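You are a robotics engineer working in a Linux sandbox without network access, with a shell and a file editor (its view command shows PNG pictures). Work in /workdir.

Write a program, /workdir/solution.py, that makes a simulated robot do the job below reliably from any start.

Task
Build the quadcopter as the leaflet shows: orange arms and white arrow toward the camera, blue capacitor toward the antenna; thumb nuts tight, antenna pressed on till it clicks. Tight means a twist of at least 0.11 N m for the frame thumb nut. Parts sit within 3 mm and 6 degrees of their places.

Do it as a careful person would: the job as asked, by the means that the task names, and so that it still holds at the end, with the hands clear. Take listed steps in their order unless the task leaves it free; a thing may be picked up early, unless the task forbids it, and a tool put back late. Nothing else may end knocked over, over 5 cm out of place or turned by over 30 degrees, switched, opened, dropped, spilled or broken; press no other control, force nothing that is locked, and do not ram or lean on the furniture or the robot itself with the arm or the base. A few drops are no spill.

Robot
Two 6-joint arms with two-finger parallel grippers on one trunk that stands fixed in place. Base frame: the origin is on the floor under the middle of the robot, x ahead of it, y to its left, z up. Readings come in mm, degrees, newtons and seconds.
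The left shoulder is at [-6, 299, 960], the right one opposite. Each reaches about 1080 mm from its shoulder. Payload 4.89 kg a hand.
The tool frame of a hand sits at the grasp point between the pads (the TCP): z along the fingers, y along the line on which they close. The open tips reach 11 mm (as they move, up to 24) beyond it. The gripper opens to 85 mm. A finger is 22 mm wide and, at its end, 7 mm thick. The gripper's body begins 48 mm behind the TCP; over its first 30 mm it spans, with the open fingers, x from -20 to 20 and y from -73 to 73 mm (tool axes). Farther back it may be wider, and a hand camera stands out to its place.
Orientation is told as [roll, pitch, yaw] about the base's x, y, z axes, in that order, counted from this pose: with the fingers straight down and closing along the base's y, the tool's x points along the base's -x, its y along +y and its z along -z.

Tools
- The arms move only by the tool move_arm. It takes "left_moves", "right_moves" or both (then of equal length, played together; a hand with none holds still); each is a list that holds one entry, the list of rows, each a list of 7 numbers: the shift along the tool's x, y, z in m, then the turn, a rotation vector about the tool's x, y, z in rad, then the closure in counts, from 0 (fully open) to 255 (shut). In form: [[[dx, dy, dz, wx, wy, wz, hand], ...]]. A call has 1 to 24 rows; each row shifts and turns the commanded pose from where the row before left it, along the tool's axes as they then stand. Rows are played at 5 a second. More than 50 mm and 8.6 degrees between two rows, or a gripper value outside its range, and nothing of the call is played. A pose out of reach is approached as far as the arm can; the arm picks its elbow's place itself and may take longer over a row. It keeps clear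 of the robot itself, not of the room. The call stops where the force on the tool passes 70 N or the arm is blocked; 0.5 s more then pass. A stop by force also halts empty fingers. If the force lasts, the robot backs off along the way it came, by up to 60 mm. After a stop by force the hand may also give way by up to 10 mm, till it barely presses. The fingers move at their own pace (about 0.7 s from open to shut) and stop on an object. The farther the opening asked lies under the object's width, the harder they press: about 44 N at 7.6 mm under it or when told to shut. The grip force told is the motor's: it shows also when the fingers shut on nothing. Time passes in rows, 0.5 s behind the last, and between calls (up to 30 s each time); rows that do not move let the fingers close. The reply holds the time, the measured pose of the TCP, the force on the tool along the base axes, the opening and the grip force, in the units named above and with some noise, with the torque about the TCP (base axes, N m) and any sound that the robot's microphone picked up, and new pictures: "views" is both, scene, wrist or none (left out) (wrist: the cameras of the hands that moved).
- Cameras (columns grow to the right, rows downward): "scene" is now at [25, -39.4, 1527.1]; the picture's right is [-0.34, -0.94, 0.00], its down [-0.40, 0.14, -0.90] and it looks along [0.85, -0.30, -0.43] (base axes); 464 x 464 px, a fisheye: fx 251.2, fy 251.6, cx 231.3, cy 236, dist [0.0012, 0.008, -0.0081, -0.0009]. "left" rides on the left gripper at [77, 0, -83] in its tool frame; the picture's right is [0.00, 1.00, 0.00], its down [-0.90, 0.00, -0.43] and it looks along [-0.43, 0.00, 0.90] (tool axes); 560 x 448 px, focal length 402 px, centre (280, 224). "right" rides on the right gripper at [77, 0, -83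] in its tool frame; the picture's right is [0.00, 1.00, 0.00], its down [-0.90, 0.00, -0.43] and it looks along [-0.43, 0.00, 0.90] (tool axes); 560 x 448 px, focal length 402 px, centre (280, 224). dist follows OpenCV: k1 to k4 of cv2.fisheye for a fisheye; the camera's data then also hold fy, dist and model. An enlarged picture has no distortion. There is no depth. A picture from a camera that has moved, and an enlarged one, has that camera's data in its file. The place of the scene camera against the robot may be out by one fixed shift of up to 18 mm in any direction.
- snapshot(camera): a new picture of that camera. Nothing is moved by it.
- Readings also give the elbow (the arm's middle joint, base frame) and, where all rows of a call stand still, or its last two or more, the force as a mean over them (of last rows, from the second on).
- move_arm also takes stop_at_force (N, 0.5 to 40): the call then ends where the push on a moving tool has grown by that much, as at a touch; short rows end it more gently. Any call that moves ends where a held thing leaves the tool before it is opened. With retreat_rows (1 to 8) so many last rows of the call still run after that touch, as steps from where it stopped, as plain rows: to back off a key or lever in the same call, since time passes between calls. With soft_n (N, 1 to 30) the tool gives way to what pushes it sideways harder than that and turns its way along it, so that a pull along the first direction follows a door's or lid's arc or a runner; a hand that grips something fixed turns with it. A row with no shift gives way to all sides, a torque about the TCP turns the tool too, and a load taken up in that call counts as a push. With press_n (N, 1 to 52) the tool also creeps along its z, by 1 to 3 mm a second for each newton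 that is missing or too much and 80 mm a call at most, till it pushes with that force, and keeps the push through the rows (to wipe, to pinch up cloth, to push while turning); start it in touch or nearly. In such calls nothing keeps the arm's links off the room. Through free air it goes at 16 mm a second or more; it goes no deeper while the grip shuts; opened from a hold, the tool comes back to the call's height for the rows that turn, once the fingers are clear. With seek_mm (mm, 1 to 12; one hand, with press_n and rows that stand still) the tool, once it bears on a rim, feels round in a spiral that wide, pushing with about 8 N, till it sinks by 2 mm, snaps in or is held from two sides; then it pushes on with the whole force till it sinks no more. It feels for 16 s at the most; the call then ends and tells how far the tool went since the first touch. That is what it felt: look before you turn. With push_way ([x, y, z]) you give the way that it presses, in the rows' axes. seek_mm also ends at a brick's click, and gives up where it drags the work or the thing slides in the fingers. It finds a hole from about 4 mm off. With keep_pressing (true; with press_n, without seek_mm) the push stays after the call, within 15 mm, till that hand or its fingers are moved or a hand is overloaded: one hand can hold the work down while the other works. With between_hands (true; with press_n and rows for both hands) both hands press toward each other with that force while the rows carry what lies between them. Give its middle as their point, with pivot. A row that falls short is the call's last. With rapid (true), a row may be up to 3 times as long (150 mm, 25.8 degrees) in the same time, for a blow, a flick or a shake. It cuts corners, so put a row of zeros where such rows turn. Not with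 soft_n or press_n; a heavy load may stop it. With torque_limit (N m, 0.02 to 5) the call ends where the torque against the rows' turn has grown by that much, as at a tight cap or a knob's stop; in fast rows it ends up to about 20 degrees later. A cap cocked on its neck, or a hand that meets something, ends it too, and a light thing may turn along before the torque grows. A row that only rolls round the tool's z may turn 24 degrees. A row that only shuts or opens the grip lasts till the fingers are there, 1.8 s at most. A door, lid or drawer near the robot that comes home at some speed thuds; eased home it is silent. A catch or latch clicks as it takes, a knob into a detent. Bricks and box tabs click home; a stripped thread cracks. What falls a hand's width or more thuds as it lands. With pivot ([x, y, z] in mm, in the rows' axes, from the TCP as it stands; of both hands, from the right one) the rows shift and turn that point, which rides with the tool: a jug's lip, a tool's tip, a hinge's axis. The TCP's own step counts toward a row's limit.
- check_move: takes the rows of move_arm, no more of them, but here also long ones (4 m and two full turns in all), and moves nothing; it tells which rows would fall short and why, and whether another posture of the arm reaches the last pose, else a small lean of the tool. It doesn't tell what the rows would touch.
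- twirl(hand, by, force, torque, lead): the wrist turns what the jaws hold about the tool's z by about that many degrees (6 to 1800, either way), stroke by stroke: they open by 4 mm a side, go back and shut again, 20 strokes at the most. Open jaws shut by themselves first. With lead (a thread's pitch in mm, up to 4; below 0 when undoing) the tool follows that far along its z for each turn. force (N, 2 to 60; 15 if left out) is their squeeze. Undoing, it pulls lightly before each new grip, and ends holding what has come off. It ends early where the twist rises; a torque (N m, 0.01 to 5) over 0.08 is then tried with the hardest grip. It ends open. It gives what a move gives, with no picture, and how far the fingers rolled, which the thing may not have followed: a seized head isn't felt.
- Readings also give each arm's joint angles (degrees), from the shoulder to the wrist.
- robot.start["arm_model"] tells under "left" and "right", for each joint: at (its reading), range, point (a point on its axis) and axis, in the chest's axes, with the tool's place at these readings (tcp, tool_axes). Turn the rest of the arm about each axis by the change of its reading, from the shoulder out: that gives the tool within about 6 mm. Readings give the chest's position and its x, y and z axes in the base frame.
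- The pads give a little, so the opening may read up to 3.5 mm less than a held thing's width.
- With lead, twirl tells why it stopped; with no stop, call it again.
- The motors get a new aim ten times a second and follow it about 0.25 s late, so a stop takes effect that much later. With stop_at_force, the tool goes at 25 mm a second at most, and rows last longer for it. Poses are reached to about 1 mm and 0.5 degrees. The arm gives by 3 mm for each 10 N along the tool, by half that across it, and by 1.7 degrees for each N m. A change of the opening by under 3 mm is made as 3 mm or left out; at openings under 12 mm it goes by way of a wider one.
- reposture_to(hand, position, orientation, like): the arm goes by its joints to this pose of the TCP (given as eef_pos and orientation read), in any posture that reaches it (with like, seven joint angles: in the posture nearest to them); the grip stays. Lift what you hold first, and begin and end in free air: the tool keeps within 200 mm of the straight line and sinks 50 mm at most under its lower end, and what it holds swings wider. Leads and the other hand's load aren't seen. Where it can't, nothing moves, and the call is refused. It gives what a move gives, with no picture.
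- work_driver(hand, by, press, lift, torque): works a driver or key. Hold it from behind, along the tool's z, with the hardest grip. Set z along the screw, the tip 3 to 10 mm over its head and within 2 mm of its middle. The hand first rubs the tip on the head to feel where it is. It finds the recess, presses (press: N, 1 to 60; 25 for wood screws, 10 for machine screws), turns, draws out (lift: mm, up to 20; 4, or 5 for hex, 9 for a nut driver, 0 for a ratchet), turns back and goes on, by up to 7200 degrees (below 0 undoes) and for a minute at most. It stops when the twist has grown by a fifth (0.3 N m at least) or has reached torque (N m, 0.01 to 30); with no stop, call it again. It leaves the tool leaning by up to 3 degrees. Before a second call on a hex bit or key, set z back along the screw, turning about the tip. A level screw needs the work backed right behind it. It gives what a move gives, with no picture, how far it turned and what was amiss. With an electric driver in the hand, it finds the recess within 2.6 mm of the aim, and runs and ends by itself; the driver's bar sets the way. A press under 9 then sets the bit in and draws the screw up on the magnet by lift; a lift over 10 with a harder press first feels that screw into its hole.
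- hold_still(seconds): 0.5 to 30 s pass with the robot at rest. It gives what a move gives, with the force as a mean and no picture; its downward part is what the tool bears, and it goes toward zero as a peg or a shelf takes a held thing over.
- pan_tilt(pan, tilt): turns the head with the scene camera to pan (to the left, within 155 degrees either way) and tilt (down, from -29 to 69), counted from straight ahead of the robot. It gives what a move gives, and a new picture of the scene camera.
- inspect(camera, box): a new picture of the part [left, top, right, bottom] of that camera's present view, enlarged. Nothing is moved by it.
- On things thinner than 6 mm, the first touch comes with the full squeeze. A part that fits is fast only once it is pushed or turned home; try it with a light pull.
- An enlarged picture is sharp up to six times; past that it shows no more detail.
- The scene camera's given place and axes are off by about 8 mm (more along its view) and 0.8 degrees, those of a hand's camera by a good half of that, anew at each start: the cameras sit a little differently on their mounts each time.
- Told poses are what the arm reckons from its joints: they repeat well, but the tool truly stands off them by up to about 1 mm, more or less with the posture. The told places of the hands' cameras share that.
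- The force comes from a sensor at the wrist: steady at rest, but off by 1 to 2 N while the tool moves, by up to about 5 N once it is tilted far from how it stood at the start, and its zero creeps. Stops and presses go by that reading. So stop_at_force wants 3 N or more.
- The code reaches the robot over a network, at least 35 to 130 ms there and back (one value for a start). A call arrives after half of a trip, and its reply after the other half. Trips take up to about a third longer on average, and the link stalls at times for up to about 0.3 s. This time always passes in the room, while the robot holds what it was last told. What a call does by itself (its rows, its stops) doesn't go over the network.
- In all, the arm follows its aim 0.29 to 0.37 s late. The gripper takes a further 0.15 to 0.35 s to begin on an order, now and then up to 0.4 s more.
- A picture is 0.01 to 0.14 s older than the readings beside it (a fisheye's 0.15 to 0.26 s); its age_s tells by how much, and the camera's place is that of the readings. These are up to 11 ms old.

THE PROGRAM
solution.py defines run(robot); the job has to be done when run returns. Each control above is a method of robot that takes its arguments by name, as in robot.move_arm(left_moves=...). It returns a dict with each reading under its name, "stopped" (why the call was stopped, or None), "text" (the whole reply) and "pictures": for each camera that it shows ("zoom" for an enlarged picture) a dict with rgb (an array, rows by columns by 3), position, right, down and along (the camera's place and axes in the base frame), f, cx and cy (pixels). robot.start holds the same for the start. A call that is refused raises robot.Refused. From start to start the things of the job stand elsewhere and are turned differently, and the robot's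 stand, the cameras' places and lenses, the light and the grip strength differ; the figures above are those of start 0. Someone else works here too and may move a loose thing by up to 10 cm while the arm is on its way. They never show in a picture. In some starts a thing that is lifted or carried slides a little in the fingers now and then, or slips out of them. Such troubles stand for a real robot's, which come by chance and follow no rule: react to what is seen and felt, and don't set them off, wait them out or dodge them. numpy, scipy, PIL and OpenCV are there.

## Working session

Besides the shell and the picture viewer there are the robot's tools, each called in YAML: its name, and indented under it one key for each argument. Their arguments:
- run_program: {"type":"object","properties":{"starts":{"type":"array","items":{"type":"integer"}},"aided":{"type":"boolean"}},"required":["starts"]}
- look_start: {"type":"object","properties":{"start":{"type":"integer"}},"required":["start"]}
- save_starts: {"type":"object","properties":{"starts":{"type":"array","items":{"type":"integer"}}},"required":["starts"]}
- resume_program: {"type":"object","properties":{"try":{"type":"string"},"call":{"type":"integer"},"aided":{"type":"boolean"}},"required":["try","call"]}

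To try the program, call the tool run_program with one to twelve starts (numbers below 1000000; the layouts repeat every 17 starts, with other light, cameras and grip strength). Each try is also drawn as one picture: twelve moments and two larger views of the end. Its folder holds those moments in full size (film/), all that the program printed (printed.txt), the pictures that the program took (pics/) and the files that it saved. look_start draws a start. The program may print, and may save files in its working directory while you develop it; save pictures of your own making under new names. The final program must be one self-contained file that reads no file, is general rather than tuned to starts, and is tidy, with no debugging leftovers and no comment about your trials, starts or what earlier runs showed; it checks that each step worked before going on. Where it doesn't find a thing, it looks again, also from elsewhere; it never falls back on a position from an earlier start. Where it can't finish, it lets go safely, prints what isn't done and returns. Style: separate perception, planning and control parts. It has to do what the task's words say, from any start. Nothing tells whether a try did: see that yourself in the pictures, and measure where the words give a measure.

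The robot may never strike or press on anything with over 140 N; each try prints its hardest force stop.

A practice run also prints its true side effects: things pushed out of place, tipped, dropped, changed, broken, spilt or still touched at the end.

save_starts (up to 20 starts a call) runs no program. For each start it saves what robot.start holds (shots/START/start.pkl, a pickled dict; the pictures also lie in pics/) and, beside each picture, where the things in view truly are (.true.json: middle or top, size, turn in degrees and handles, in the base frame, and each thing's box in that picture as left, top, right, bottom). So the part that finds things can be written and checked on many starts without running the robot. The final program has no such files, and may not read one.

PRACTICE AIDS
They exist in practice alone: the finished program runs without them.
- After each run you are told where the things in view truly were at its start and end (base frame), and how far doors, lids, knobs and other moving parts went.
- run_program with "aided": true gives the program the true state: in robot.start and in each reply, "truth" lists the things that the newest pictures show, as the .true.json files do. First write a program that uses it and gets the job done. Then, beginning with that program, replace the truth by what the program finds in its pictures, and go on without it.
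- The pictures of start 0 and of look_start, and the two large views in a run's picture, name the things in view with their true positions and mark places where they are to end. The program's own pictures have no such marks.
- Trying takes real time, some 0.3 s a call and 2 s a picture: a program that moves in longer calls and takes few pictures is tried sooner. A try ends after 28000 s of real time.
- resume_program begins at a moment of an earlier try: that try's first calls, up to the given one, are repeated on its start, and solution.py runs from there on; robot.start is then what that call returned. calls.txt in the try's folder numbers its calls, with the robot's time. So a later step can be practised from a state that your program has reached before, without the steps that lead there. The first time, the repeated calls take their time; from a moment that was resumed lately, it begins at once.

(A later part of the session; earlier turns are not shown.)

```bash
cd /workdir && cat src/g_control.py src/h_job.py dev/devtools.py dev/x1.py dev/x4.py dev/x5.py dev/sv.py dev/t21.py dev/par.sh
```

```text
# ======================================================================================================
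# Control
# ======================================================================================================

MAX_ROWS = 24
SHUT = 255


class Trouble(Exception):
    """A step did not go as planned."""


class Hand:
    """One arm with its gripper and its camera."""

    def __init__(self, robot, side):
        self.robot, self.side = robot, side
        chest = pose(robot.start["chest position"], np.array(robot.start["chest axes"]).T)
        self.kinematics = Kinematics(robot.start["arm_model"][side], chest)
        self.eye = Eye()
        self.offset = np.zeros(3)   # of the tool as the camera's data tell it, from the tool's own reading
        self.read(robot.start)
        self.aim = self.pose
        self.closure = 0

    def read(self, reply):
        rotation = Rotation.from_euler("xyz", reply[f"{self.side}_orientation"], degrees=True).as_matrix()
        self.pose = pose(self.offset + reply[f"{self.side}_eef_pos"], rotation) @ FINGERS_DOWN
        self.opening = reply[f"{self.side}_gripper_width"]
        self.force = np.array(reply[f"{self.side}_force"])
        self.reply = reply
        return reply

    def row(self, step):
        return [*map(float, step[:3, 3] / 1000), *map(float, to_vector(step)), self.closure]

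    def play(self, rows, **options):
        """Plays the rows; tells why they were cut short, or None."""
        for first in range(0, len(rows), MAX_ROWS):
            moves = {f"{self.side}_moves": [rows[first:first + MAX_ROWS]]}
            reply = self.read(self.robot.move_arm(**moves, **options))
            if reply["stopped"]:
                self.aim = self.pose
                return reply["stopped"]
        return None

    def follow(self, waypoints, stride=45.0, pause=0, **options):
        """Moves through the poses in rows no longer than stride; tells why it stopped, or None."""
        rows, previous = [], self.aim
        for waypoint in waypoints:
            count = int(max(distance(previous, waypoint) / stride, angle_between(previous, waypoint) / 8)) + 1
            poses = [blend(previous, waypoint, k / count) for k in range(count + 1)]
            rows += [self.row(inverse(a) @ b) for a, b in zip(poses, poses[1:])]
            previous = waypoint
        self.aim = previous
        stopped = self.play(rows + [self.row(np.eye(4))] * pause, **options)
        if distance(self.aim, self.pose) > 4 or angle_between(self.aim, self.pose) > 2:
            self.wait()
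            if distance(self.aim, self.pose) > 4 or angle_between(self.aim, self.pose) > 2:
                self.aim = self.pose
                return stopped or "the arm fell short"
        return stopped

    def move(self, waypoints, stride=45.0):
        """Moves through free air and comes to rest. The next move makes up for most of what this one missed."""
        stopped = self.follow(waypoints, stride, pause=2)
        if stopped:
            raise Trouble(f"the {self.side} arm was stopped: {stopped}")
        self.aim = blend(self.aim, self.pose, 0.6)

    def line_up(self, goal, point, tolerance=0.45):
        """Comes down to the goal again and again, till this point of the tool stands right above its place.
        The joints stick too much for small sideways steps."""
        for attempt in range(6):
            self.move([raised(goal, 2), goal])
            miss = (place(self.pose, point) - place(goal, point))[:2]
            if np.linalg.norm(miss) < tolerance:
                break
        log("   lined up", attempt, miss.round(2))  #dev

    def feel(self, goal, stride, force):
        """Moves toward the goal till something is touched; tells whether something was."""
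        return self.follow([goal], stride, stop_at_force=force) is not None

    def wait(self, seconds=0.5):
        self.read(self.robot.hold_still(seconds=seconds))

    def set_opening(self, opening):
        self.closure = int(np.clip(round(SHUT * (1 - opening / FULLY_OPEN)), 0, SHUT))
        self.play([self.row(np.eye(4))])

    def body(self):
        return Body(Shape(hand_pieces(self.opening)[:4]), self.pose)

    def view_from(self, picture):
        """Makes a view of the picture, and brings the tool's pose in line with the camera's told place."""
        view = View(picture, self.eye, None)
        gap = view.told[:3, 3] - (self.pose @ CAMERA_MOUNT)[:3, 3]
        self.offset, self.pose, self.aim = self.offset + gap, shift(*gap) @ self.pose, shift(*gap) @ self.aim
        view.hand = self.body()
        view.call, view.opening = self.robot.n, self.opening  #dev
        return view

    def wide_view(self):
        return self.view_from(self.robot.snapshot(camera=self.side)["pictures"][self.side])

    def close_view(self, points, border=10):
        """An enlarged picture of the part of the camera's view that holds these points."""
        local = place(inverse(self.pose @ CAMERA_MOUNT @ self.eye.error), points)
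        pixels = np.clip(PICTURE / 2 + FOCAL * local[:, :2] / np.maximum(local[:, 2:], 1), 0, PICTURE)
        low, high = pixels.min(0) - border, pixels.max(0) + border
        size = PICTURE * np.clip(((high - low) / PICTURE).max(), 0.2, 1.0)
        corner = np.clip((low + high - size) / 2, 0, PICTURE - size)
        window = [int(round(value)) for value in (*corner, *(corner + size))]
        return self.view_from(self.robot.inspect(camera=self.side, box=window)["pictures"]["zoom"])


# ======================================================================================================
# The job
# ======================================================================================================

PARKED = {"left": shift(500, 420, 1020) @ FINGERS_DOWN, "right": shift(500, -520, 1020) @ FINGERS_DOWN}
CLEAR_HEIGHT = TABLE_Z + 98     # above the tallest thing on the bench
HOVER = 4.0


@dataclass
class Load:
    """A part in a hand."""
    part: Part
    grip: Grip
    in_hand: np.ndarray     # the part's pose in the tool frame

    def tool_for(self, part_pose):
        return part_pose @ inverse(self.in_hand)


class Job:

    def __init__(self, robot):
        self.robot = robot
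        self.left, self.right = Hand(robot, "left"), Hand(robot, "right")
        self.bench = Bench()
        DEV['job'] = self  #dev

    def travel(self, hand, goal, load=None):
        """Goes up, across and down to the goal, with the other hand out of the way."""
        other = self.left if hand is self.right else self.right
        if distance(other.pose, PARKED[other.side]) > 10:
            self.cross(other, PARKED[other.side])
        self.cross(hand, goal, load)

    @staticmethod
    def cross(hand, goal, load=None):
        points = [piece.vertices for piece in hand_pieces(hand.opening)]
        points = np.vstack(points + ([place(load.in_hand, load.part.shape.vertices)] if load else []))
        start, end = (raised(frame, max(0.0, CLEAR_HEIGHT - place(frame, points)[:, 2].min()))
                      for frame in (hand.aim, goal))
        hand.move([start, *hand.kinematics.route(start, end), goal])

    def take(self, transfer):
        hand, grip, part = transfer.hand, transfer.grip, transfer.part
        part.pose = transfer.start
        others = self.bench.bodies(but=[part])
        tool = part.pose @ grip.tool
        asides = [raised(tool, LIFT) @ shift(y=y) for y in (50, -50, 0)]
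        self.travel(hand, asides[int(np.argmax(hand.kinematics.reaches(asides)))])
        hand.set_opening(FULLY_OPEN)
        views = [hand.close_view(part.vertices(), 60)]
        reseed(part)  #dev
        small = part.kind in (NUT, STANDOFF, ANTENNA)
        tilts = (3, 3) if part.kind is CLAMP_PLATE else (0.1, 3) if part.kind in (ORANGE_ARM, TEAL_ARM) else (0.1, 0.1)
        firmness = belief((4, 4, 2 if part.kind.perch else 0.2), (*tilts, 1 if small else 5), part.pose)
        part.pose = fit_body(part, views, firmness, (3, 1.5, 0.8), others).pose
        hand.move([raised(part.pose @ grip.tool, 55)])
        views.append(hand.close_view(part.vertices()))
        fit = fit_body(part, views, firmness, (1.5, 0.8, 0.5), others)
        part.pose = fit.pose
        log("take", part.kind.name, fmt(fit.pose), fit.support, fit.length, "grip", fmte(inverse(FINGERS_DOWN) @ grip.tool), transfer.cost)  #dev
        show("take", views, [part], others)  #dev
        hand.set_opening(grip.width + 2 * transfer.play)
        tool = part.pose @ grip.tool
        touched = hand.feel(tool, 5, 4)
        log(" down", touched, fmte(inverse(tool) @ hand.pose), hand.force)  #dev
        hand.set_opening(0)
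        log(" shut", hand.opening, fmte(inverse(tool) @ hand.pose), hand.force)  #dev
        in_hand = inverse(hand.pose) @ part.pose
        in_hand[1, 3] = inverse(grip.tool)[1, 3]
        load = Load(part, grip, in_hand)
        hand.move([raised(hand.aim, 30)], 15)
        self.measure_load(hand, load)
        return load

    def measure_load(self, hand, load):
        part = load.part
        part.pose = hand.pose @ load.in_hand
        view = hand.close_view(part.vertices())
        fit = fit_body(part, [view], belief((0.7, 0.4, 0.4), (0.5, 0.2 if part.kind.round else 1.5, 0.5), hand.pose), (1.5, 0.8, 0.5))
        part.pose = fit.pose
        before = load.in_hand
        load.in_hand = inverse(hand.pose) @ fit.pose
        log(" held", hand.opening, fmte(load.in_hand @ inverse(before)), (load.in_hand[:3, 3] - before[:3, 3]).round(2), DEV['swell'].round(2), fit.support, fit.length, hand.force)  #dev
        show("held", [view], [part], hand=True)  #dev

    def let_go(self, hand, load):
        load.part.pose = hand.pose @ load.in_hand
        hand.set_opening(load.grip.width + 2 * RELEASE_PLAY)
        hand.move([raised(hand.aim, 25)], 10)

    def set_down(self, hand, load, goal):
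        tool = load.tool_for(goal)
        self.travel(hand, raised(tool, 12), load)
        hand.move([raised(tool, 3)])
        touched = hand.feel(raised(tool, -3), 1, 3)
        log(" set", touched, fmte(inverse(tool) @ hand.pose), hand.force)  #dev
        self.let_go(hand, load)

    def measure_drone(self, hand, load=None):
        bench = self.bench
        view = hand.close_view(place(bench.plate.pose, BOTTOM_PLATE.vertices))
        held = [load.part.at(hand.pose @ load.in_hand)] if load else []
        fit = fit_body(bench.drone(), [view], belief((4, 4, 0.3), (0.1, 0.1, 4)), (4, 2, 1, 0.5), held)
        log(" drone", fmt(fit.pose), fmte(inverse(bench.plate.pose) @ fit.pose), fit.support, fit.length)  #dev
        bench.plate.pose = fit.pose
        show("drone", [view], [bench.drone()], held)  #dev

    def insert(self, load, seat):
        hand, bench, part = self.right, self.bench, load.part
        slide = part.kind.slide

        def tool_at(height):
            return raised(load.tool_for(levelled(bench.plate.pose) @ seat), height)

        above = max(slide + HOVER, STUD_TOP + 8 - seat[2, 3]) + 25
        asides = [tool_at(above) @ shift(y=y) for y in (65, -65, 0)]
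        self.travel(hand, asides[int(np.argmax(hand.kinematics.reaches(asides)))], load)
        self.measure_drone(hand, load)
        hand.move([tool_at(above), tool_at(slide + 8)], 25)
        for height in (3,):
            hand.move([tool_at(slide + height)])
            target = place(bench.plate.pose @ seat, part.shape.vertices)
            view = hand.close_view(np.vstack([part.at(hand.pose @ load.in_hand).vertices(), target]), 50)
            part.pose = hand.pose @ load.in_hand
            drone, held = fit_bodies([bench.drone(), part], [view], [belief((0.5, 0.5, 0.2), (0.1, 0.1, 0.3)),
                                     belief((0.5, 0.3, 0.3), (0.3, 0.1 if part.kind.round else 0.7, 0.3), hand.pose)], (1.2, 0.7, 0.5))
            log(" hover drone", fmte(inverse(bench.plate.pose) @ drone.pose), drone.support, drone.length, "part", fmte(inverse(hand.pose) @ held.pose @ inverse(load.in_hand)), held.support, held.length)  #dev
            bench.plate.pose, load.in_hand = drone.pose, inverse(hand.pose) @ held.pose
            log("   miss", fmte(inverse(raised(bench.plate.pose @ seat, slide + height)) @ held.pose), hand.offset.round(2))  #dev
            show("hover", [view], [bench.drone(), part.at(held.pose)])  #dev
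        hand.line_up(tool_at(slide + 1.5), load.in_hand[:3, 3])
        log("   miss", fmte(inverse(raised(bench.plate.pose @ seat, slide + 1.5)) @ hand.pose @ load.in_hand))  #dev
        for height, stride in ((slide - 3, 1), (2.5, 3), (-4, 1)):
            touched = hand.feel(tool_at(height), stride, 5)
            log(" feel", height, touched, "at", hand.pose[2, 3] - tool_at(0)[2, 3], fmte(inverse(bench.plate.pose @ seat) @ hand.pose @ load.in_hand), hand.force)  #dev
            if touched:
                break
        return hand.pose[2, 3] - tool_at(0)[2, 3]


# ---------------- development tools ----------------
import time as _time, pickle as _pickle
DEV={'n':0,'save':True,'t0':_time.time(),'robot':None}
def fmt(T): return '(%.2f %.2f %.2f y%.2f l%.2f)'%(*T[:3,3],heading(T),lean(T))
def fmte(E): return '[%.2f %.2f %.2f | %.2f %.2f %.2f]'%(*E[:3,3],*np.degrees(to_vector(E)))
def log(*a):
    r=DEV['robot']; print('#%d'%(r.n if r else 0),*[('%.2f'%x if isinstance(x,(float,np.floating)) else x) for x in a],flush=True)
def overlay(view,bodies,others=(),scale=1,reach=1.0,hand=False,gamma=0.75):
    im=(255*(np.clip(view.rgb,0,255)/255)**gamma).astype(np.uint8)
    im=cv2.resize(im,None,fx=scale,fy=scale,interpolation=cv2.INTER_CUBIC)
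    P=lambda p:tuple(int(round(x)) for x in ((p+0.5)*scale-0.5)*16)
    for b in bodies:
        c=expected_contour(view,b,[o for o in list(bodies)+list(others) if o is not b],spacing=4)
        if not len(c.points): continue
        t,f,cl=find_edges(view,b.pose,c,reach); m,_,_,ps=edge_terms(view,b.pose,c,t)
        for p,ff,mm,s in zip(view.project(place(b.pose,c.points)),f,m,ps):
            col=(255,0,255) if not ff else ((0,255,0) if abs(mm)<2.5*np.hypot(.12,.4*s) else (255,255,0))
            cv2.circle(im,P(p),14,col,-1,cv2.LINE_AA,4)
    if hand:
        for pc in view.hand.pieces:
            h=cv2.convexHull(np.clip(view.project(place(view.hand.pose,pc.vertices))*scale,-2e4,2e4).astype(np.int32)); cv2.polylines(im,[h],True,(0,255,255),1)
    return im
def show(tag,views,bodies,others=(),hand=False):
    if not DEV['save']: return
    r=DEV['robot']
    desc=lambda b:(getattr(b.shape,'name',None) or ('drone',[(q.kind.name,q.seat) for q in DEV['job'].bench.fitted]),b.pose)
    _pickle.dump(dict(tag=tag,n=r.n,views=[(v.call,v.told,v.eye.error,v.eye.gains,v.hand.pose,v.opening) for v in views],bodies=[desc(b) for b in bodies],others=[desc(b) for b in others]),r.g); r.g.flush()
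    for i,v in enumerate(views):
        cv2.imwrite('o%04d_%s%d.jpg'%(r.n if r else 0,tag,i),overlay(v,bodies,others,hand=hand)[::-1,::-1,::-1])
class Spy:
    def __init__(s,robot):
        s.r=robot; s.start=robot.start; s.Refused=robot.Refused; s.n=0; DEV['robot']=s; s.f=open('replies.pkl','wb'); s.truth={}; s.g=open('shows.pkl','wb'); s.keep('start',{},robot.start)
    def keep(s,name,kw,r):
        r=dict(r); r['pictures']={k:{**p,'rgb':cv2.imencode('.png',p['rgb'])[1]} for k,p in (r.get('pictures') or {}).items()}
        _pickle.dump((name,kw,r),s.f); s.f.flush()
    def __getattr__(s,name):
        def call(**kw):
            r=getattr(s.r,name)(**kw); s.n+=1; s.keep(name,kw,r); s.truth=r.get('truth') or s.truth; return r
        return call
NAMES={'bottom plate':BOTTOM_PLATE,'orange motor arm':ORANGE_ARM,'teal motor arm':TEAL_ARM,'standoff':STANDOFF,'clamp plate':CLAMP_PLATE,'speed controller board':SPEED_CONTROLLER,'flight controller board':FLIGHT_CONTROLLER,'nose camera':NOSE_CAMERA,'top plate':TOP_PLATE,'frame thumb nut':NUT,'tail antenna':ANTENNA}
def reseed(part):
    c=[t for t in DEV['robot'].truth if NAMES.get(t['name']) is part.kind]
    t=min(c,key=lambda t:np.linalg.norm(np.array(t['centre'])-part.centre)); k=part.kind
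    log('  truth',t['centre'],t['yaw'],t['tilt'],'was',part.centre.round(1))
    if np.linalg.norm(np.array(t['centre'])-part.centre)>5: log('MOVED!'); part.pose=shift(*t['centre'])@turn('z',heading(part.pose) if k.round else t['yaw'])@shift(*-k.centre)
TR=[('bottom plate',908,-248,767,100),('orange motor arm',727,145,763,55),('standoff',761,-511,758,0),('orange motor arm',883,-1,769,-91),('standoff',860,-616,758,0),('teal motor arm',833,0,769,-91),('standoff',736,-604,754,0),('teal motor arm',933,-2,769,-91),('standoff',802,-575,758,0),('clamp plate',781,-703,770,-147),('speed controller board',885,-487,749,-90),('nose camera',811,126,757,-91),('top plate',866,-691,755,-2),('frame thumb nut',791,-475,750,0),('frame thumb nut',897,-588,750,0),('tail antenna',897,129,780,0),('flight controller board',943,-493,748,-90),('frame thumb nut',1038,-538,746,0),('frame thumb nut',985,-580,746,0)]
def setup(job):
    b=job.bench
    job.right.eye.error=pose((0.95,-3.05,10.27),from_vector(np.radians([-0.093,-0.463,0.185]))); job.right.eye.gains=np.array([78/118/.735,1,97/118/.787])
    job.left.eye.error=pose((-1.4,-0.45,-5.6),from_vector(np.radians([-0.125,0.23,0]))); job.left.eye.gains=np.array([78/118/.62,1,97/118/.86])
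    b.fixtures=[Body(ARM_TRAY,shift(851,37.5,740)@turn('z',-.83)),Body(PLATE_TRAY,shift(861.5,-585.3,740))]
    for n,x,y,z,w in TR:
        k=NAMES[n]; p=Part(k,shift(x,y,z)@turn('z',w)@shift(*-k.centre))
        if k is BOTTOM_PLATE: b.plate=p
        else: b.loose.append(p)
KN={k.name:k for k in NAMES.values()}
def dump(job,step):
    b=job.bench
    _pickle.dump(dict(loose=[(q.kind.name,q.pose) for q in b.loose],fitted=[(q.kind.name,q.seat) for q in b.fitted],plate=b.plate.pose,call=DEV['robot'].n,closure=[job.left.closure,job.right.closure]),open('state%02d.pkl'%step,'wb'))
def restore(job,f):
    d=_pickle.loads(STATE); b=job.bench; b.plate.pose=d['plate']; b.loose=[Part(KN[n],T) for n,T in d['loose']]
    for n,S in d['fitted']:
        p=Part(KN[n],S); b.loose.append(p); b.add_to_drone(p,S)
    job.left.closure,job.right.closure=d['closure']
def run(robot):
    robot=Spy(robot); job=Job(robot); setup(job); b=job.bench; R=job.right
    b.outline=np.array([[-1,0,700],[1,0,-1400],[0,1,-280],[0,-1,-850.]]); b.fixtures.append(Body(LEAFLET,shift(1135,-231,740)@turn('z',9)@shift(-96.5)))
    restore(job,None)
    for step,(kind,seat) in enumerate(LEAFLET_STEPS[:14]):
        if step<len(b.fitted): continue
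        dump(job,step); log('=== step',step,kind.name)
        while True:
            t0=_time.time()
            t=cheapest([Planner(b,p).toward(R,job.left,b.plate.pose@seat) for p in b.loose if p.kind is kind])
            log('plan',t.hand.side,t.final,t.cost,fmt(t.start),fmt(t.goal),_time.time()-t0)
            load=job.take(t)
            if t.final: break
            job.set_down(t.hand,load,t.goal)
        seat=inverse(b.plate.pose)@t.goal
        h=job.insert(load,seat)
        if kind is NUT: _pickle.dump((load.in_hand,seat,b.plate.pose),open('nut.pkl','wb')); return
        if h>2.5: log('FAILED'); return
        job.let_go(R,load); b.add_to_drone(t.part,seat)
def roll_rows(hand,deg):
    n=int(abs(deg)/23.5)+1
    return [hand.row(turn('z',deg/n))]*n
def rollj(hand): return hand.reply[hand.side+'_joint angles'][-1]
def tz(hand): return hand.reply[hand.side+'_wrist_torque'][2]
def tru(robot):
    q=robot.inspect(camera='right',box=[180,220,380,380]); return [(t['name'][:6],t['centre'],t['yaw']) for t in q['truth'] if ('nut' in t['name'] and t['centre'][2]>780) or 'bottom' in t['name'] or 'ante' in t['name']]
def extra(hand): return [(k,v) for k,v in hand.reply.items() if not k.startswith(('left','right','chest','head','text','pictures','truth','time')) and v is not None]
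def regrip(hand,z,to,held=True):
    rows=[hand.row(shift(z=-1.5))]*held; hand.closure=180
    rows+=[hand.row(np.eye(4))]+roll_rows(hand,to-rollj(hand))+[hand.row(np.eye(4))]
    hand.play(rows); log('   open',hand.pose[2,3]-z,hand.force,tz(hand))
    rows=[hand.row(shift(z=hand.pose[2,3]-z)),hand.row(np.eye(4))]; hand.closure=255
    hand.play(rows+[hand.row(np.eye(4))]); hand.aim=hand.pose; log('   shut',hand.pose[2,3]-z,hand.force,tz(hand))
def screw(robot,hand,z_seat,h,run_down=True):
    turned=0
    for k in range(10 if run_down else 0):
        r0=rollj(hand); s=hand.play([hand.row(shift(z=2.2))]+roll_rows(hand,165-r0),torque_limit=0.09); turned+=rollj(hand)-r0
        log('stroke',k,s,round(turned),'z',hand.pose[2,3]-z_seat,hand.pose[:2,3].round(1),hand.force,tz(hand),hand.opening,extra(hand),tru(robot) if k%2 or s else '')
        if s and turned>1200: break
        regrip(hand,z_seat+max(h-turned/360*0.7,0),-165)
    regrip(hand,z_seat,min(rollj(hand),60),run_down)
    r0=rollj(hand); s=hand.play([hand.row(shift(z=2.2))]+[hand.row(turn('z',3))]*23,torque_limit=0.2)
    log('final',s,rollj(hand)-r0,'z',hand.pose[2,3]-z_seat,hand.force,tz(hand),hand.opening,extra(hand),tru(robot))
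    hand.play([hand.row(turn('z',2))]*2); log(' more',tz(hand),hand.force,tru(robot))
    hand.play([hand.row(shift(z=-2))]); hand.set_opening(25); hand.aim=hand.pose; log(' end',tz(hand),hand.pose[2,3]-z_seat)
    hand.follow([raised(hand.aim,25)],10); log(' up',hand.pose[2,3]-z_seat); hand.aim=hand.pose
def run(robot):
    robot=Spy(robot); job=Job(robot); setup(job); b=job.bench; R=job.right
    b.outline=np.array([[-1,0,700],[1,0,-1400],[0,1,-280],[0,-1,-850.]]); b.fixtures.append(Body(LEAFLET,shift(1135,-231,740)@turn('z',9)@shift(-96.5)))
    restore(job,None); R.closure=177; R.wide_view()
    t=[t for t in robot.truth if 'nut' in t['name']]
    z0=740+49+4+24.5
    screw(robot,R,z0,0,False)
    nuts=[p for p in b.loose if p.kind is NUT]; p=min(nuts,key=lambda p:np.linalg.norm(p.centre[:2]-FIRST)); b.add_to_drone(p,LEAFLET_STEPS[13][1])
    b.plate.pose=shift(843,-279,767)@turn('z',85)@shift(*-BOTTOM_PLATE.centre)
    for step,(kind,seat) in enumerate(LEAFLET_STEPS):
        if step<len(b.fitted): continue
        dump(job,step); log('=== step',step,kind.name)
        while True:
            t=cheapest([Planner(b,p).toward(R,job.left,b.plate.pose@seat) for p in b.loose if p.kind is kind])
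            log('plan',t.hand.side,t.final,t.cost,fmt(t.start),fmt(t.goal))
            load=job.take(t)
            if t.final: break
            job.set_down(t.hand,load,t.goal)
        seat=inverse(b.plate.pose)@t.goal
        h=job.insert(load,seat)
        if kind is NUT:
            if h>5.5: log('FAILED'); return
            screw(robot,R,z0,h)
        else:
            goal=load.tool_for(levelled(b.plate.pose)@seat)
            for f in (8,12,16,20,25,30):
                s=R.play([R.row(np.eye(4))]*5,press_n=f); R.aim=R.pose
                log('press',f,s,R.pose[2,3]-goal[2,3],R.force,R.opening,extra(R),tru(robot))
                if 'click' in R.reply['text']: log(R.reply['text'][-300:]); break
            R.set_opening(30); R.aim=R.pose; log('open',R.pose[2,3]-goal[2,3],R.force); R.follow([raised(R.aim,40)],10); log(R.pose[2,3]-goal[2,3],tru(robot)); R.aim=R.pose
        b.add_to_drone(t.part,seat)
    job.travel(R,shift(700,-279,950)@FINGERS_DOWN); job.measure_drone(R); R.wide_view()
FIRST=(791,-475)
from draw import *
def picture(f):
    p=json.load(open(f+'.json')); p['rgb']=cv2.imread(f+'.png')[...,::-1].copy(); return p
def survey_views(s):
    d=glob.glob('/workdir/runs/00[45]_start%d'%s)[0]; eyes={'left':Eye(),'right':Eye()}; vs=[]
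    for n in ('001_left','013_right','002_right'):
        p=picture(d+'/pics/'+n); e=eyes[n[4:]]
        if n!='002_right':
            rgb=p['rgb'].reshape(-1,3).astype(float); m=(rgb[:,1]>1.15*rgb[:,0])&(rgb[:,1]>rgb[:,2])&(rgb[:,1]>50)
            g=np.array(SHADES['mat'][0])/np.median(rgb[m],0); e.gains=g/g[1]
        v=View(p,e,None); v.hand=Body(Shape(hand_pieces(85.2)[:4]),v.told@inverse(CAMERA_MOUNT)); vs.append(v)
    return vs,json.load(open(d+'/truth.json'))
from sv import *
import sys,lib
def compare(b,T):
    left=list(b.loose); out=[]
    for t in T:
        k=NAMES.get(t['name'])
        if k is None: continue
        c=[p for p in left if p.kind is k and np.linalg.norm((p.centre-t['centre'])[:2])<22]
        if not c: out.append('MISSING %s %s %.2f'%(k.name,t['centre'],max(b.sight(v).match(Body(k,shift(*t['centre'])@turn('z',t['yaw'])@shift(*-k.centre))).in_sight for v in vs))); continue
        p=c[0]; left.remove(p); dy=(heading(p.pose)-t['yaw']+180)%360-180
        if len(k.turns)==2: dy=(dy+90)%180-90
        if k.round: dy=0
        if abs(dy)>5 or abs(lean(p.pose)-t['tilt'])>30 or np.linalg.norm((p.centre-t['centre'])[:2])>14: out.append('OFF %s %s dyaw %.0f lean %.0f/%.0f'%(k.name,(p.centre-t['centre']).round(),dy,lean(p.pose),t['tilt']))
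    return out+['EXTRA %s %s'%(p.kind.name,fmt(p.pose)) for p in left if sum(NAMES.get(t['name']) is p.kind for t in T)>=KIT[p.kind] or lean(p.pose)>30]
if __name__=='__main__':
  DEV['v']='v' in sys.argv
  for s in [int(a) for a in sys.argv[1:] if a!='v'] or range(17):
    vs,T=survey_views(s); t0=time.time(); b=Bench(); M=Mosaic(vs); b.outline=M.outline()
    b.fixtures=[M.tray(ARM_TRAY,1),M.tray(PLATE_TRAY,-1)]; lf=M.leaflet(b.fixtures); b.fixtures+=[lf] if lf else []
    t1=time.time()
    b.review(vs)
    print(s,'%.1f %.1f s'%(t1-t0,time.time()-t1),len(b.outline),'leaflet',lf and lf.centre.round()[:2],lf and round(heading(lf.pose)),round(DEV['ends']),[(t['centre'][:2],t['yaw']+90) for t in T if 'leaflet' in t['name']][:1])
    for l in compare(b,T): print('    ',l)
python3 build.py; (python3 $1 0 1 2 3 4 5 6 7 8 > /tmp/a.txt 2>&1 & python3 $1 9 10 11 12 13 14 15 16 > /tmp/b.txt 2>&1; wait); cat /tmp/a.txt /tmp/b.txt
```

```bash
cd /workdir && cat dev/all17.py dev/t16.py dev/draw.py dev/m.py dev/st.py; ls runs runs/017_start0 | head -80; tail -5 runs/017_start0/calls.txt; tail -5 runs/014_start0/calls.txt; cat runs/004_start3/truth.json | head -c 2500
```

```text
import sys,glob,cv2,numpy as np
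name=sys.argv[1]; x0,x1,y0,y1=map(int,sys.argv[2:6]); cols=int(sys.argv[6])
ims=[]
for s in range(17):
    d=glob.glob('/workdir/runs/00[45]_start%d'%s)[0]
    i=cv2.imread(d+'/pics/'+name+'.png')[::-1,::-1][y0:y1,x0:x1].copy(); cv2.putText(i,str(s),(3,14),0,0.6,(0,255,255),2); ims.append(i)
h,w=ims[0].shape[:2]
W=np.zeros((h*((len(ims)+cols-1)//cols),w*cols,3),np.uint8)
for k,i in enumerate(ims): W[k//cols*h:k//cols*h+h,k%cols*w:k%cols*w+w]=i
cv2.imwrite(sys.argv[7],W)
from draw import *
exec(open('/workdir/dev/state_in.py').read()); exec(open('/workdir/dev/x1.py').read())
import pickle as _pickle
class Rb: start=pickle.load(open('/workdir/shots/0/start.pkl','rb'))
job=Job(Rb); setup(job); b=job.bench
b.outline=np.array([[-1,0,700],[1,0,-1400],[0,1,-280],[0,-1,-850.]]); b.fixtures.append(Body(LEAFLET,shift(1135,-231,740)@turn('z',9)@shift(-96.5)))
t0=time.time(); s=building_sites(b,job.right.kinematics); print(time.time()-t0,[fmt(x) for x in s[:3]])
restore(job,None)
for step,(kind,seat) in enumerate(LEAFLET_STEPS):
    if step<len(b.fitted): continue
    while True:
        t0=time.time()
        t=cheapest([Planner(b,p).toward(job.right,job.left,b.plate.pose@seat) for p in b.loose if p.kind is kind])
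        print(kind.name,t.hand.side,t.final,round(t.cost,1),fmt(t.start),fmt(t.goal),fmte(inverse(FINGERS_DOWN)@t.grip.tool),t.play,round(time.time()-t0,1))
        t.part.pose=t.goal
        if t.final: break
    b.add_to_drone(t.part,inverse(b.plate.pose)@t.goal)
import numpy as np,cv2,pickle,glob,time,json
from lib import *
DEV['save']=False
def tile(ims,out,cols=3,rot=True):
    ims=[i[::-1,::-1] if rot else i for i in ims]
    h=max(i.shape[0] for i in ims); w=max(i.shape[1] for i in ims); cols=min(cols,len(ims))
    W=np.zeros((h*((len(ims)+cols-1)//cols),w*cols,3),np.uint8)
    for k,i in enumerate(ims): W[k//cols*h:k//cols*h+i.shape[0],k%cols*w:k%cols*w+i.shape[1]]=i
    cv2.imwrite(out,W[...,::-1])
DOWN=FINGERS_DOWN
def toolpose(p,o): return pose(p,Rotation.from_euler('xyz',o,degrees=True).as_matrix())@DOWN
def replies(run,pics=True):
    f=open(glob.glob('/workdir/runs/%s*/replies.pkl'%run)[0],'rb'); out=[]
    while True:
        try: n,kw,r=pickle.load(f)
        except Exception: return out
        if pics:
            for p in r['pictures'].values(): p['rgb']=cv2.imdecode(p['rgb'],1)
        out.append((n,kw,r))
import sys,glob,cv2,numpy as np
# m.py run cols scale patterns...
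d=glob.glob('/workdir/runs/%s*'%sys.argv[1])[0]; cols=int(sys.argv[2]); sc=float(sys.argv[3])
fs=[f for p in sys.argv[4:] for f in sorted(glob.glob(d+'/'+p))]
ims=[]
for f in fs:
    i=cv2.imread(f)
    if f.endswith('png') and 'scene' not in f and 'film' not in f: i=i[::-1,::-1].copy()
    i=cv2.resize(i,None,fx=sc,fy=sc,interpolation=cv2.INTER_AREA); cv2.putText(i,f.split('/')[-1][:-4],(3,14),0,0.5,(0,255,255),1); ims.append(i)
h=max(i.shape[0] for i in ims); w=max(i.shape[1] for i in ims); cols=min(cols,len(ims))
W=np.zeros((h*((len(ims)+cols-1)//cols),w*cols,3),np.uint8)
for k,i in enumerate(ims): W[k//cols*h:k//cols*h+i.shape[0],k%cols*w:k%cols*w+i.shape[1]]=i
cv2.imwrite('/workdir/pics/a.png',W); print(len(ims),W.shape)
import sys,pickle,glob
f=glob.glob('/workdir/runs/%s*/state%s.pkl'%(sys.argv[1],sys.argv[2]))[0]
b=open(f,'rb').read(); open('/workdir/dev/state_in.py','w').write('STATE=%r\n'%b); print(f,pickle.loads(b)['call'])
runs:
002_start0
003_start0
004_start0
004_start1
004_start2
004_start3
004_start4
004_start5
004_start6
004_start7
004_start8
005_start10
005_start11
005_start12
005_start13
005_start14
005_start15
005_start16
005_start9
006_start0
007_start0
008_start0
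009_start0
010_start0
011_start0
012_start0
013_start0
014_start0
015_start0
016_start0
017_start0

runs/017_start0:
calls.txt
film
film.png
o0015_take0.jpg
o0015_take1.jpg
o0020_held0.jpg
o0022_drone0.jpg
o0025_hover0.jpg
o0069_take0.jpg
o0069_take1.jpg
o0074_held0.jpg
o0084_take0.jpg
o0084_take1.jpg
o0089_held0.jpg
o0091_drone0.jpg
o0094_hover0.jpg
o0141_take0.jpg
o0141_take1.jpg
o0146_held0.jpg
o0156_take0.jpg
o0156_take1.jpg
o0161_held0.jpg
o0163_drone0.jpg
o0166_hover0.jpg
o0210_take0.jpg
o0210_take1.jpg
o0215_held0.jpg
o0217_drone0.jpg
o0220_hover0.jpg
o0243_drone0.jpg
pics
printed.txt
replies.pkl
shows.pkl
solution.py
state14.pkl
state15.pkl
state16.pkl
state17.pkl
609 1252.2 s hold_still
610 1252.2 s inspect
611 1254.6 s move_arm
612 1254.7 s inspect
613 1255.3 s snapshot
365 686.4 s inspect
366 747.3 s twirl
367 747.4 s inspect
368 781.7 s twirl
369 781.8 s inspect
[{"name": "bottom plate", "centre": [849.0, -214.0, 767.0], "size": [171.0, 58.0, 55.0], "yaw": 77.0, "tilt": 0, "foot_top_z": [740.0, 795.0]}, {"name": "orange motor arm", "centre": [728.0, 80.0, 767.0], "size": [140.0, 28.0, 49.0], "yaw": -70.0, "tilt": 2, "foot_top_z": [739.0, 794.0]}, {"name": "standoff", "centre": [690.0, -354.0, 754.0], "size": [10.0, 10.0, 28.0], "yaw": 36.0, "tilt": 0, "foot_top_z": [740.0, 768.0]}, {"name": "orange motor arm", "centre": [849.0, 93.0, 769.0], "size": [140.0, 28.0, 49.0], "yaw": -93.0, "tilt": 0, "foot_top_z": [744.0, 793.0]}, {"name": "standoff", "centre": [946.0, -450.0, 754.0], "size": [10.0, 10.0, 28.0], "yaw": -45.0, "tilt": 0, "foot_top_z": [740.0, 768.0]}, {"name": "teal motor arm", "centre": [799.0, 96.0, 769.0], "size": [140.0, 28.0, 49.0], "yaw": -93.0, "tilt": 0, "foot_top_z": [744.0, 793.0]}, {"name": "standoff", "centre": [691.0, -477.0, 754.0], "size":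 [10.0, 10.0, 28.0], "yaw": 179.0, "tilt": 0, "foot_top_z": [740.0, 768.0]}, {"name": "teal motor arm", "centre": [899.0, 91.0, 769.0], "size": [140.0, 28.0, 49.0], "yaw": -93.0, "tilt": 0, "foot_top_z": [744.0, 793.0]}, {"name": "standoff", "centre": [983.0, -511.0, 754.0], "size": [10.0, 10.0, 28.0], "yaw": 40.0, "tilt": 0, "foot_top_z": [740.0, 768.0]}, {"name": "clamp plate", "centre": [824.0, -437.0, 764.0], "size": [82.0, 58.0, 24.0], "yaw": -90.0, "tilt": 11, "foot_top_z": [743.0, 784.0]}, {"name": "speed controller board", "centre": [835.0, -387.0, 749.0], "size": [59.0, 42.0, 10.0], "yaw": -90.0, "tilt": 0, "foot_top_z": [744.0, 754.0]}, {"name": "flight controller board", "centre": [893.0, -393.0, 748.0], "size": [39.0, 39.0, 8.0], "yaw": -90.0, "tilt": 0, "foot_top_z": [744.0, 752.0]}, {"name": "nose camera", "centre": [746.0, 195.0, 757.0], "size": [28.0, 32.0, 27.0], "yaw": -27.0, "tilt": 0, "foot_top_z": [744.0, 771.0]}, {"name": "top plate", "centre": [816.0, -588.0, 755.0], "size": [136.0, 58.0, 4.0], "yaw": 0.0, "tilt": 0, "foot_top_z": [753.0, 757.0]}, {"name": "frame thumb nut", "centre": [741.0, -375.0, 750.0], "size": [17.0, 17.0, 12.0], "yaw": -90.0, "tilt": 0, "foot_top_z": [744.0, 756.0]}, {"name": "frame thumb nut", "centre": [780.0, -437.0, 750.0], "size": [17.0, 17.0, 12.0], "yaw": -110.0, "tilt": 0, "foot_top_z": [744.0, 756.0]}]
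```

View /workdir/start0/pics/000_scene.png

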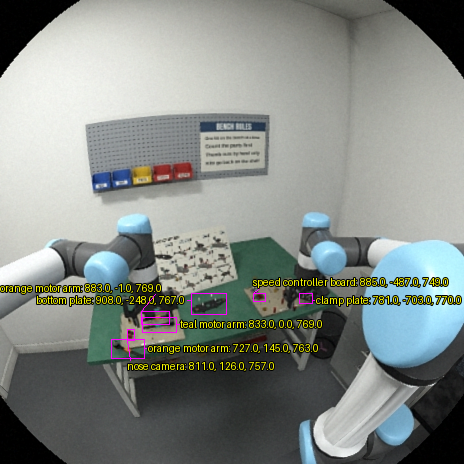

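```bash
cd /workdir && for d in runs/004_start* runs/005_start*; do echo $d $(stat -c %y $d/solution.py | cut -c12-19) $(stat -c %y $d/pics/001_left.png | cut -c12-21) $(stat -c %y $d/printed.txt| cut -c12-21) $(stat -c %y $d/truth.json| cut -c12-21) $(tail -1 $d/calls.txt); done; cat runs/004_start0/solution.py | tail -40; cat runs/017_start0/printed.txt | cut -c1-220 | head -70
```

```text
runs/004_start0 19:57:28 00:00:00.0 19:57:28.9 19:57:42.4 12 10.5 s move_arm
runs/004_start1 19:58:24 00:00:00.0 19:58:24.4 19:58:36.0 12 12.3 s move_arm
runs/004_start2 19:57:27 00:00:00.0 19:57:27.5 19:57:39.2 12 10.1 s move_arm
runs/004_start3 19:57:27 00:00:00.0 19:57:27.8 19:57:39.6 12 9.3 s move_arm
runs/004_start4 19:57:27 00:00:00.0 19:57:27.4 19:57:39.5 12 9.7 s move_arm
runs/004_start5 19:58:04 00:00:00.0 19:58:04.8 19:58:16.7 12 12.8 s move_arm
runs/004_start6 19:58:03 00:00:00.0 19:58:03.8 19:58:14.1 12 10.8 s move_arm
runs/004_start7 19:58:04 00:00:00.0 19:58:04.9 19:58:15.1 12 9.8 s move_arm
runs/004_start8 19:58:02 00:00:00.0 19:58:02.3 19:58:12.4 12 10.3 s move_arm
runs/005_start10 19:59:21 00:00:00.0 19:59:22.0 19:59:35.0 12 10.4 s move_arm
runs/005_start11 19:59:54 00:00:00.0 19:59:54.7 20:00:06.0 12 10.2 s move_arm
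runs/005_start12 19:59:54 00:00:00.0 19:59:55.1 20:00:07.3 12 10.5 s move_arm
runs/005_start13 19:59:22 00:00:00.0 19:59:22.9 19:59:36.5 12 10.1 s move_arm
runs/005_start14 19:59:21 00:00:00.0 19:59:21.9 19:59:36.4 12 11.3 s move_arm
runs/005_start15 19:59:53 00:00:00.0 19:59:53.5 20:00:05.5 12 10.3 s move_arm
runs/005_start16 19:59:52 00:00:00.0 19:59:53.0 20:00:03.8 12 10.2 s move_arm
runs/005_start9 19:59:21 00:00:00.0 19:59:22.1 19:59:35.7 12 10.6 s move_arm
        out=[];Rc=s.R
        for i in range(n):
            d=Rc.T@(p-s.p)/n/1000
            out.append([*map(float,d),*map(float,rv/n),int(g)])
            Rc=Rc@Rot.from_rotvec(rv/n).as_matrix()
        return out
    def go(s,p,o,grip=None,step=45,**kw):
        p=np.array(p,float); R=ori2R(o) if np.shape(o)==(3,) else o
        rows=s.rows(p,R,grip,step)
        if grip is not None: s.grip=grip
        for i in range(0,len(rows),24):
            k=dict(kw)
            if i+24<len(rows): k.pop('views',None)
            r=s.r.move_arm(**{s.side+'_moves':[rows[i:i+24]]},**k)
        s.p=p; s.R=R; s.last=r
        if r['stopped']:
            print('STOPPED',r['stopped']); s.p=np.array(r[s.side+'_eef_pos'],float); s.R=ori2R(r[s.side+'_orientation'])
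        return r
    def look(s,target,dist,tilt,yaw,**kw):
        # camera looks at target from dist, tilt = angle of view from straight down, toward yaw
        R=ori2R([0,-(tilt-25.5),yaw])
        al=R@np.array([-0.43,0,0.903])
        p=np.array(target)-al*dist-R@np.array([77,0,-83.])
        return s.go(p,R,**kw)
def save(pic,name):
    Image.fromarray(pic['rgb']).save(name+'.png')
    pickle.dump(pic,open(name+'.pkl','wb'))
def run(robot):
    L=Arm(robot,'left'); R=Arm(robot,'right')
    T={}
    def note(r):
        for t in r.get('truth') or []: T[(t['name'],tuple(t['centre']))]=t
    note(robot.start)
    r=L.look([840,110,740],480,3,0,views='wrist'); note(r)
    r=R.look([840,-560,740],480,3,0,views='wrist'); note(r)
    for b in [[50,20,330,244],[230,20,510,244],[50,200,330,424],[230,200,510,424]]:
        note(robot.inspect(camera='left',box=b)); note(robot.inspect(camera='right',box=b))
    r=L.go([600,350,1100],[0,0,0])
    r=R.look([840,-240,740],480,3,0,views='both'); note(r)
    json.dump(list(T.values()),open('truth.json','w'))
#2    open 1.87 [ 0.1 -0.4 -0.5] -0.03
#3    shut -0.13 [ 0.3 -0.2  0. ] 0.00
#5 final stopped in row 5 (right hand): the torque grew by the amount asked; the commanded pose is now the measured one 10.10 z -0.13 [ 0.8 -0.5  0.5] -0.11 16.80 [('stopped', 'stopped in row 5 (right hand): the torque g
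#7  more 0.12 [1.  0.3 0.2] [('bottom', [842.0, -279.0, 767.0], 83.0), ('frame ', [826.0, -237.0, 795.0], -129.0), ('tail a', [897.0, 129.0, 780.0], -91.0)]
#9  end -0.03 1.67
#10  up 27.17
#10 === step 14 thumb nut
#10 plan right True 2.62 (897.00 -588.00 744.05 y-105.00 l0.00) (861.78 -305.29 788.50 y-5.00 l0.00)
#13   truth [897.0, -588.0, 750.0] 162.00 0 was [ 897. -588.  750.]
#15 take thumb nut (897.37 -588.49 743.97 y-105.42 l0.01) 0.95 142.74 grip [0.00 0.00 -27.52 | 0.00 0.00 0.00] 2.62
#17  down False [0.03 0.04 -0.34 | -0.10 0.01 0.08] [-0.1 -1.3  0.7]
#18  shut 17.20 [0.13 0.02 -0.14 | -0.00 -0.29 0.08] [ 0.4 -0.2  0.8]
#20  held 17.20 [0.04 0.10 0.02 | 0.03 0.02 0.00] [0.05 0.08 0.02] [-0.04] 0.99 51.41 [ 0.4 -0.3 -0.2]
#22  drone (843.40 -271.11 740.10 y83.05 l0.10) [0.44 0.29 0.60 | -0.09 0.05 -1.95] 0.88 889.50
#25  hover drone [-0.16 0.32 -0.01 | -0.02 -0.01 0.07] 0.93 194.65 part [-0.14 -0.12 0.01 | -0.03 0.00 0.00] 0.98 50.01
#25    miss [0.14 -0.06 -0.25 | 0.03 0.13 -0.34] [0.01 0.2  0.1 ]
#26    lined up 0 [-0.16  0.17]
#26    miss [-0.08 0.12 0.25 | 0.03 0.13 0.16]
#27  feel 3 False at 3.92 [0.26 -0.19 3.85 | -0.07 0.13 0.16] [ 0.2 -1.   1.7]
#28  feel 2.50 False at 3.92 [0.26 -0.19 3.85 | -0.07 0.13 0.16] [ 0.7 -1.   3. ]
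#29  feel -4 True at 3.92 [0.26 -0.19 3.85 | -0.07 0.13 0.16] [ 1.  -0.9  1.4]
#30 stroke 0 None 160 z 2.80 [ 859.3 -305.7] [-3.1  0.5  5.2] -0.01 17.20 [] 
#31    open -1.10 [ 0.7 -0.2  0. ] 0.00
#32    shut 0.20 [0.5 0.4 0. ] -0.02
#34 stroke 1 None 489 z 2.90 [ 860.1 -305.5] [-0.2 -0.4  2.5] 0.00 18.00 [] [('bottom', [842.0, -279.0, 767.0], 83.0), ('frame ', [826.0, -237.0, 795.0], -129.0), ('frame ', [860.0, -306.0, 798.0], 134.0), ('tail a', [89
#35    open -0.36 [ 0.  -0.3 -0.6] -0.02
#36    shut -0.26 [ 0.3 -1.2  0.2] -0.03
#37 stroke 2 None 819 z 2.00 [ 860.  -305.3] [ 0.6 -0.6  1.6] -0.01 18.50 [] 
#38    open -0.42 [ 0.  -0.1 -0.4] -0.01
#39    shut 0.68 [0.4 0.2 0.2] 0.00
#41 stroke 3 None 1149 z 2.40 [ 860.3 -305.1] [-0.7 -0.7  3.2] 0.00 16.80 [] [('bottom', [842.0, -279.0, 767.0], 83.0), ('frame ', [826.0, -237.0, 795.0], -129.0), ('frame ', [860.0, -306.0, 797.0], -166.0), ('tail a', [
#42    open 0.72 [ 0.3 -0.4 -0.1] -0.05
#43    shut 0.02 [0.4 0.2 0.1] -0.03
#44 stroke 4 None 1479 z 0.80 [ 860.6 -305.3] [-0.4 -0.2  3.3] 0.00 18.00 [] 
#45    open -0.34 [-0.2 -0.2 -0.1] -0.03
#46    shut -0.24 [-0.5 -0.9 -0.1] -0.03
#48 stroke 5 None 1808 z 0.20 [ 860.3 -305.5] [0.1 0.1 1.8] -0.01 18.50 [] [('bottom', [842.0, -279.0, 767.0], 83.0), ('frame ', [826.0, -237.0, 795.0], -129.0), ('frame ', [860.0, -306.0, 796.0], -105.0), ('tail a', [89
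#49    open -0.50 [-0.3 -0.9 -0.3] -0.03
#50    shut 0.80 [ 0.1 -1.1 -0.3] -0.04
#51 stroke 6 None 2138 z 0.30 [ 859.9 -305.3] [ 0.2 -1.   3.7] 0.04 17.20 [] 
#52    open -0.10 [-0.3 -0.3 -0.5] 0.00
#53    shut 0.10 [-0.2 -1.1  0. ] -0.01
#55 stroke 7 stopped in row 4 (right hand): the torque grew by the amount asked; the commanded pose is now the measured one 2183 z -0.20 [ 860.  -305.6] [-0.2 -0.1 -0.2] -0.08 17.20 [('stopped', 'stopped in row 4 (right 
#56    open 1.10 [ 0.1 -0.5 -0.3] -0.03
#57    shut 0.10 [ 0.1 -0.2  0.3] -0.02
#59 final stopped in row 11 (right hand): the torque grew by the amount asked; the commanded pose is now the measured one 26.00 z 0.10 [-0.5  0.4  0. ] -0.20 16.80 [('stopped', 'stopped in row 11 (right hand): the torque
#61  more 0.11 [ 0.   0.5 -0.3] [('bottom', [843.0, -278.0, 767.0], 80.0), ('frame ', [829.0, -235.0, 795.0], -132.0), ('frame ', [860.0, -305.0, 795.0], -136.0)]
#63  end -0.02 2.10
#64  up 26.90
#64 === step 15 thumb nut
#64 plan right False 6.04 (985.00 -580.00 740.05 y0.00 l0.00) (800.00 -590.00 744.02 y-30.00 l0.00)
#67   truth [985.0, -580.0, 746.0] -124.00 0 was [ 985. -580.  746.]
#69 take thumb nut (985.63 -579.75 740.05 y-0.08 l0.01) 0.98 127.15 grip [1.35 0.00 -28.24 | 0.00 -15.00 0.00] 6.04
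#71  down False [-0.16 -0.14 -0.39 | 0.03 0.09 0.12] [-0.3 -0.4  0.5]
#72  shut 18.00 [0.04 -0.14 -0.03 | 0.03 0.09 0.12] [-0.3 -0.2  0.1]
#74  held 18.00 [-0.02 0.18 -0.46 | -0.02 0.03 -0.01] [-0.    0.19 -0.46] [-0.05] 1.00 53.05 [-1.  -0.1 -0.8]
#77  set True [0.06 -0.05 0.11 | -0.22 0.14 -0.03] [-0.6  0.3  1. ]
#79 plan right True 0.00 (799.94 -589.90 743.89 y-29.91 l0.25) (867.66 -241.94 789.11 y8.12 l0.12)
#82   truth [799.0, -590.0, 750.0] -155.00 0 was [ 799.9 -589.9  749.8]
#84 take thumb nut (799.81 -590.03 743.89 y-29.81 l0.24) 0.96 144.16 grip [0.00 0.00 -27.52 | 0.00 0.00 0.00] 0.00
#86  down False [-0.46 0.61 0.08 | 0.10 -0.24 -0.11] [ 0.4 -0.1  0.4]
#87  shut 18.00 [-0.42 0.47 0.18 | 0.10 -0.24 -0.11] [ 0.3 -0.3  0.4]
#89  held 18.00 [-0.42 0.08 0.06 | 0.02 0.03 -0.01] [-0.4   0.07  0.06] [-0.1] 0.99 56.45 [-0.7 -0.3 -0.3]
#91  drone (845.69 -270.57 739.44 y80.18 l0.31) [0.98 -2.53 -0.66 | -0.20 -0.00 -2.94] 0.74 742.36
#94  hover drone [0.69 -0.05 0.11 | 0.04 -0.01 0.01] 0.90 200.96 part [-0.14 -0.10 0.01 | -0.01 0.01 -0.01] 0.99 53.96
#94    miss [0.42 -0.82 -0.29 | 0.07 0.33 0.11] [0.16 0.3  0.07]
#100    lined up 5 [-0.19 -0.12]
#100    miss [0.02 -0.18 -0.28 | 0.07 0.23 0.11]
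#101  feel 3 True at 4.51 [0.03 -0.28 4.42 | 0.07 0.23 0.11] [ 0.3 -0.3  0.8]
#102 stroke 0 None 168 z 2.47 [ 872.  -241.7] [0.  0.2 3.8] 0.00 17.20 [] 
```

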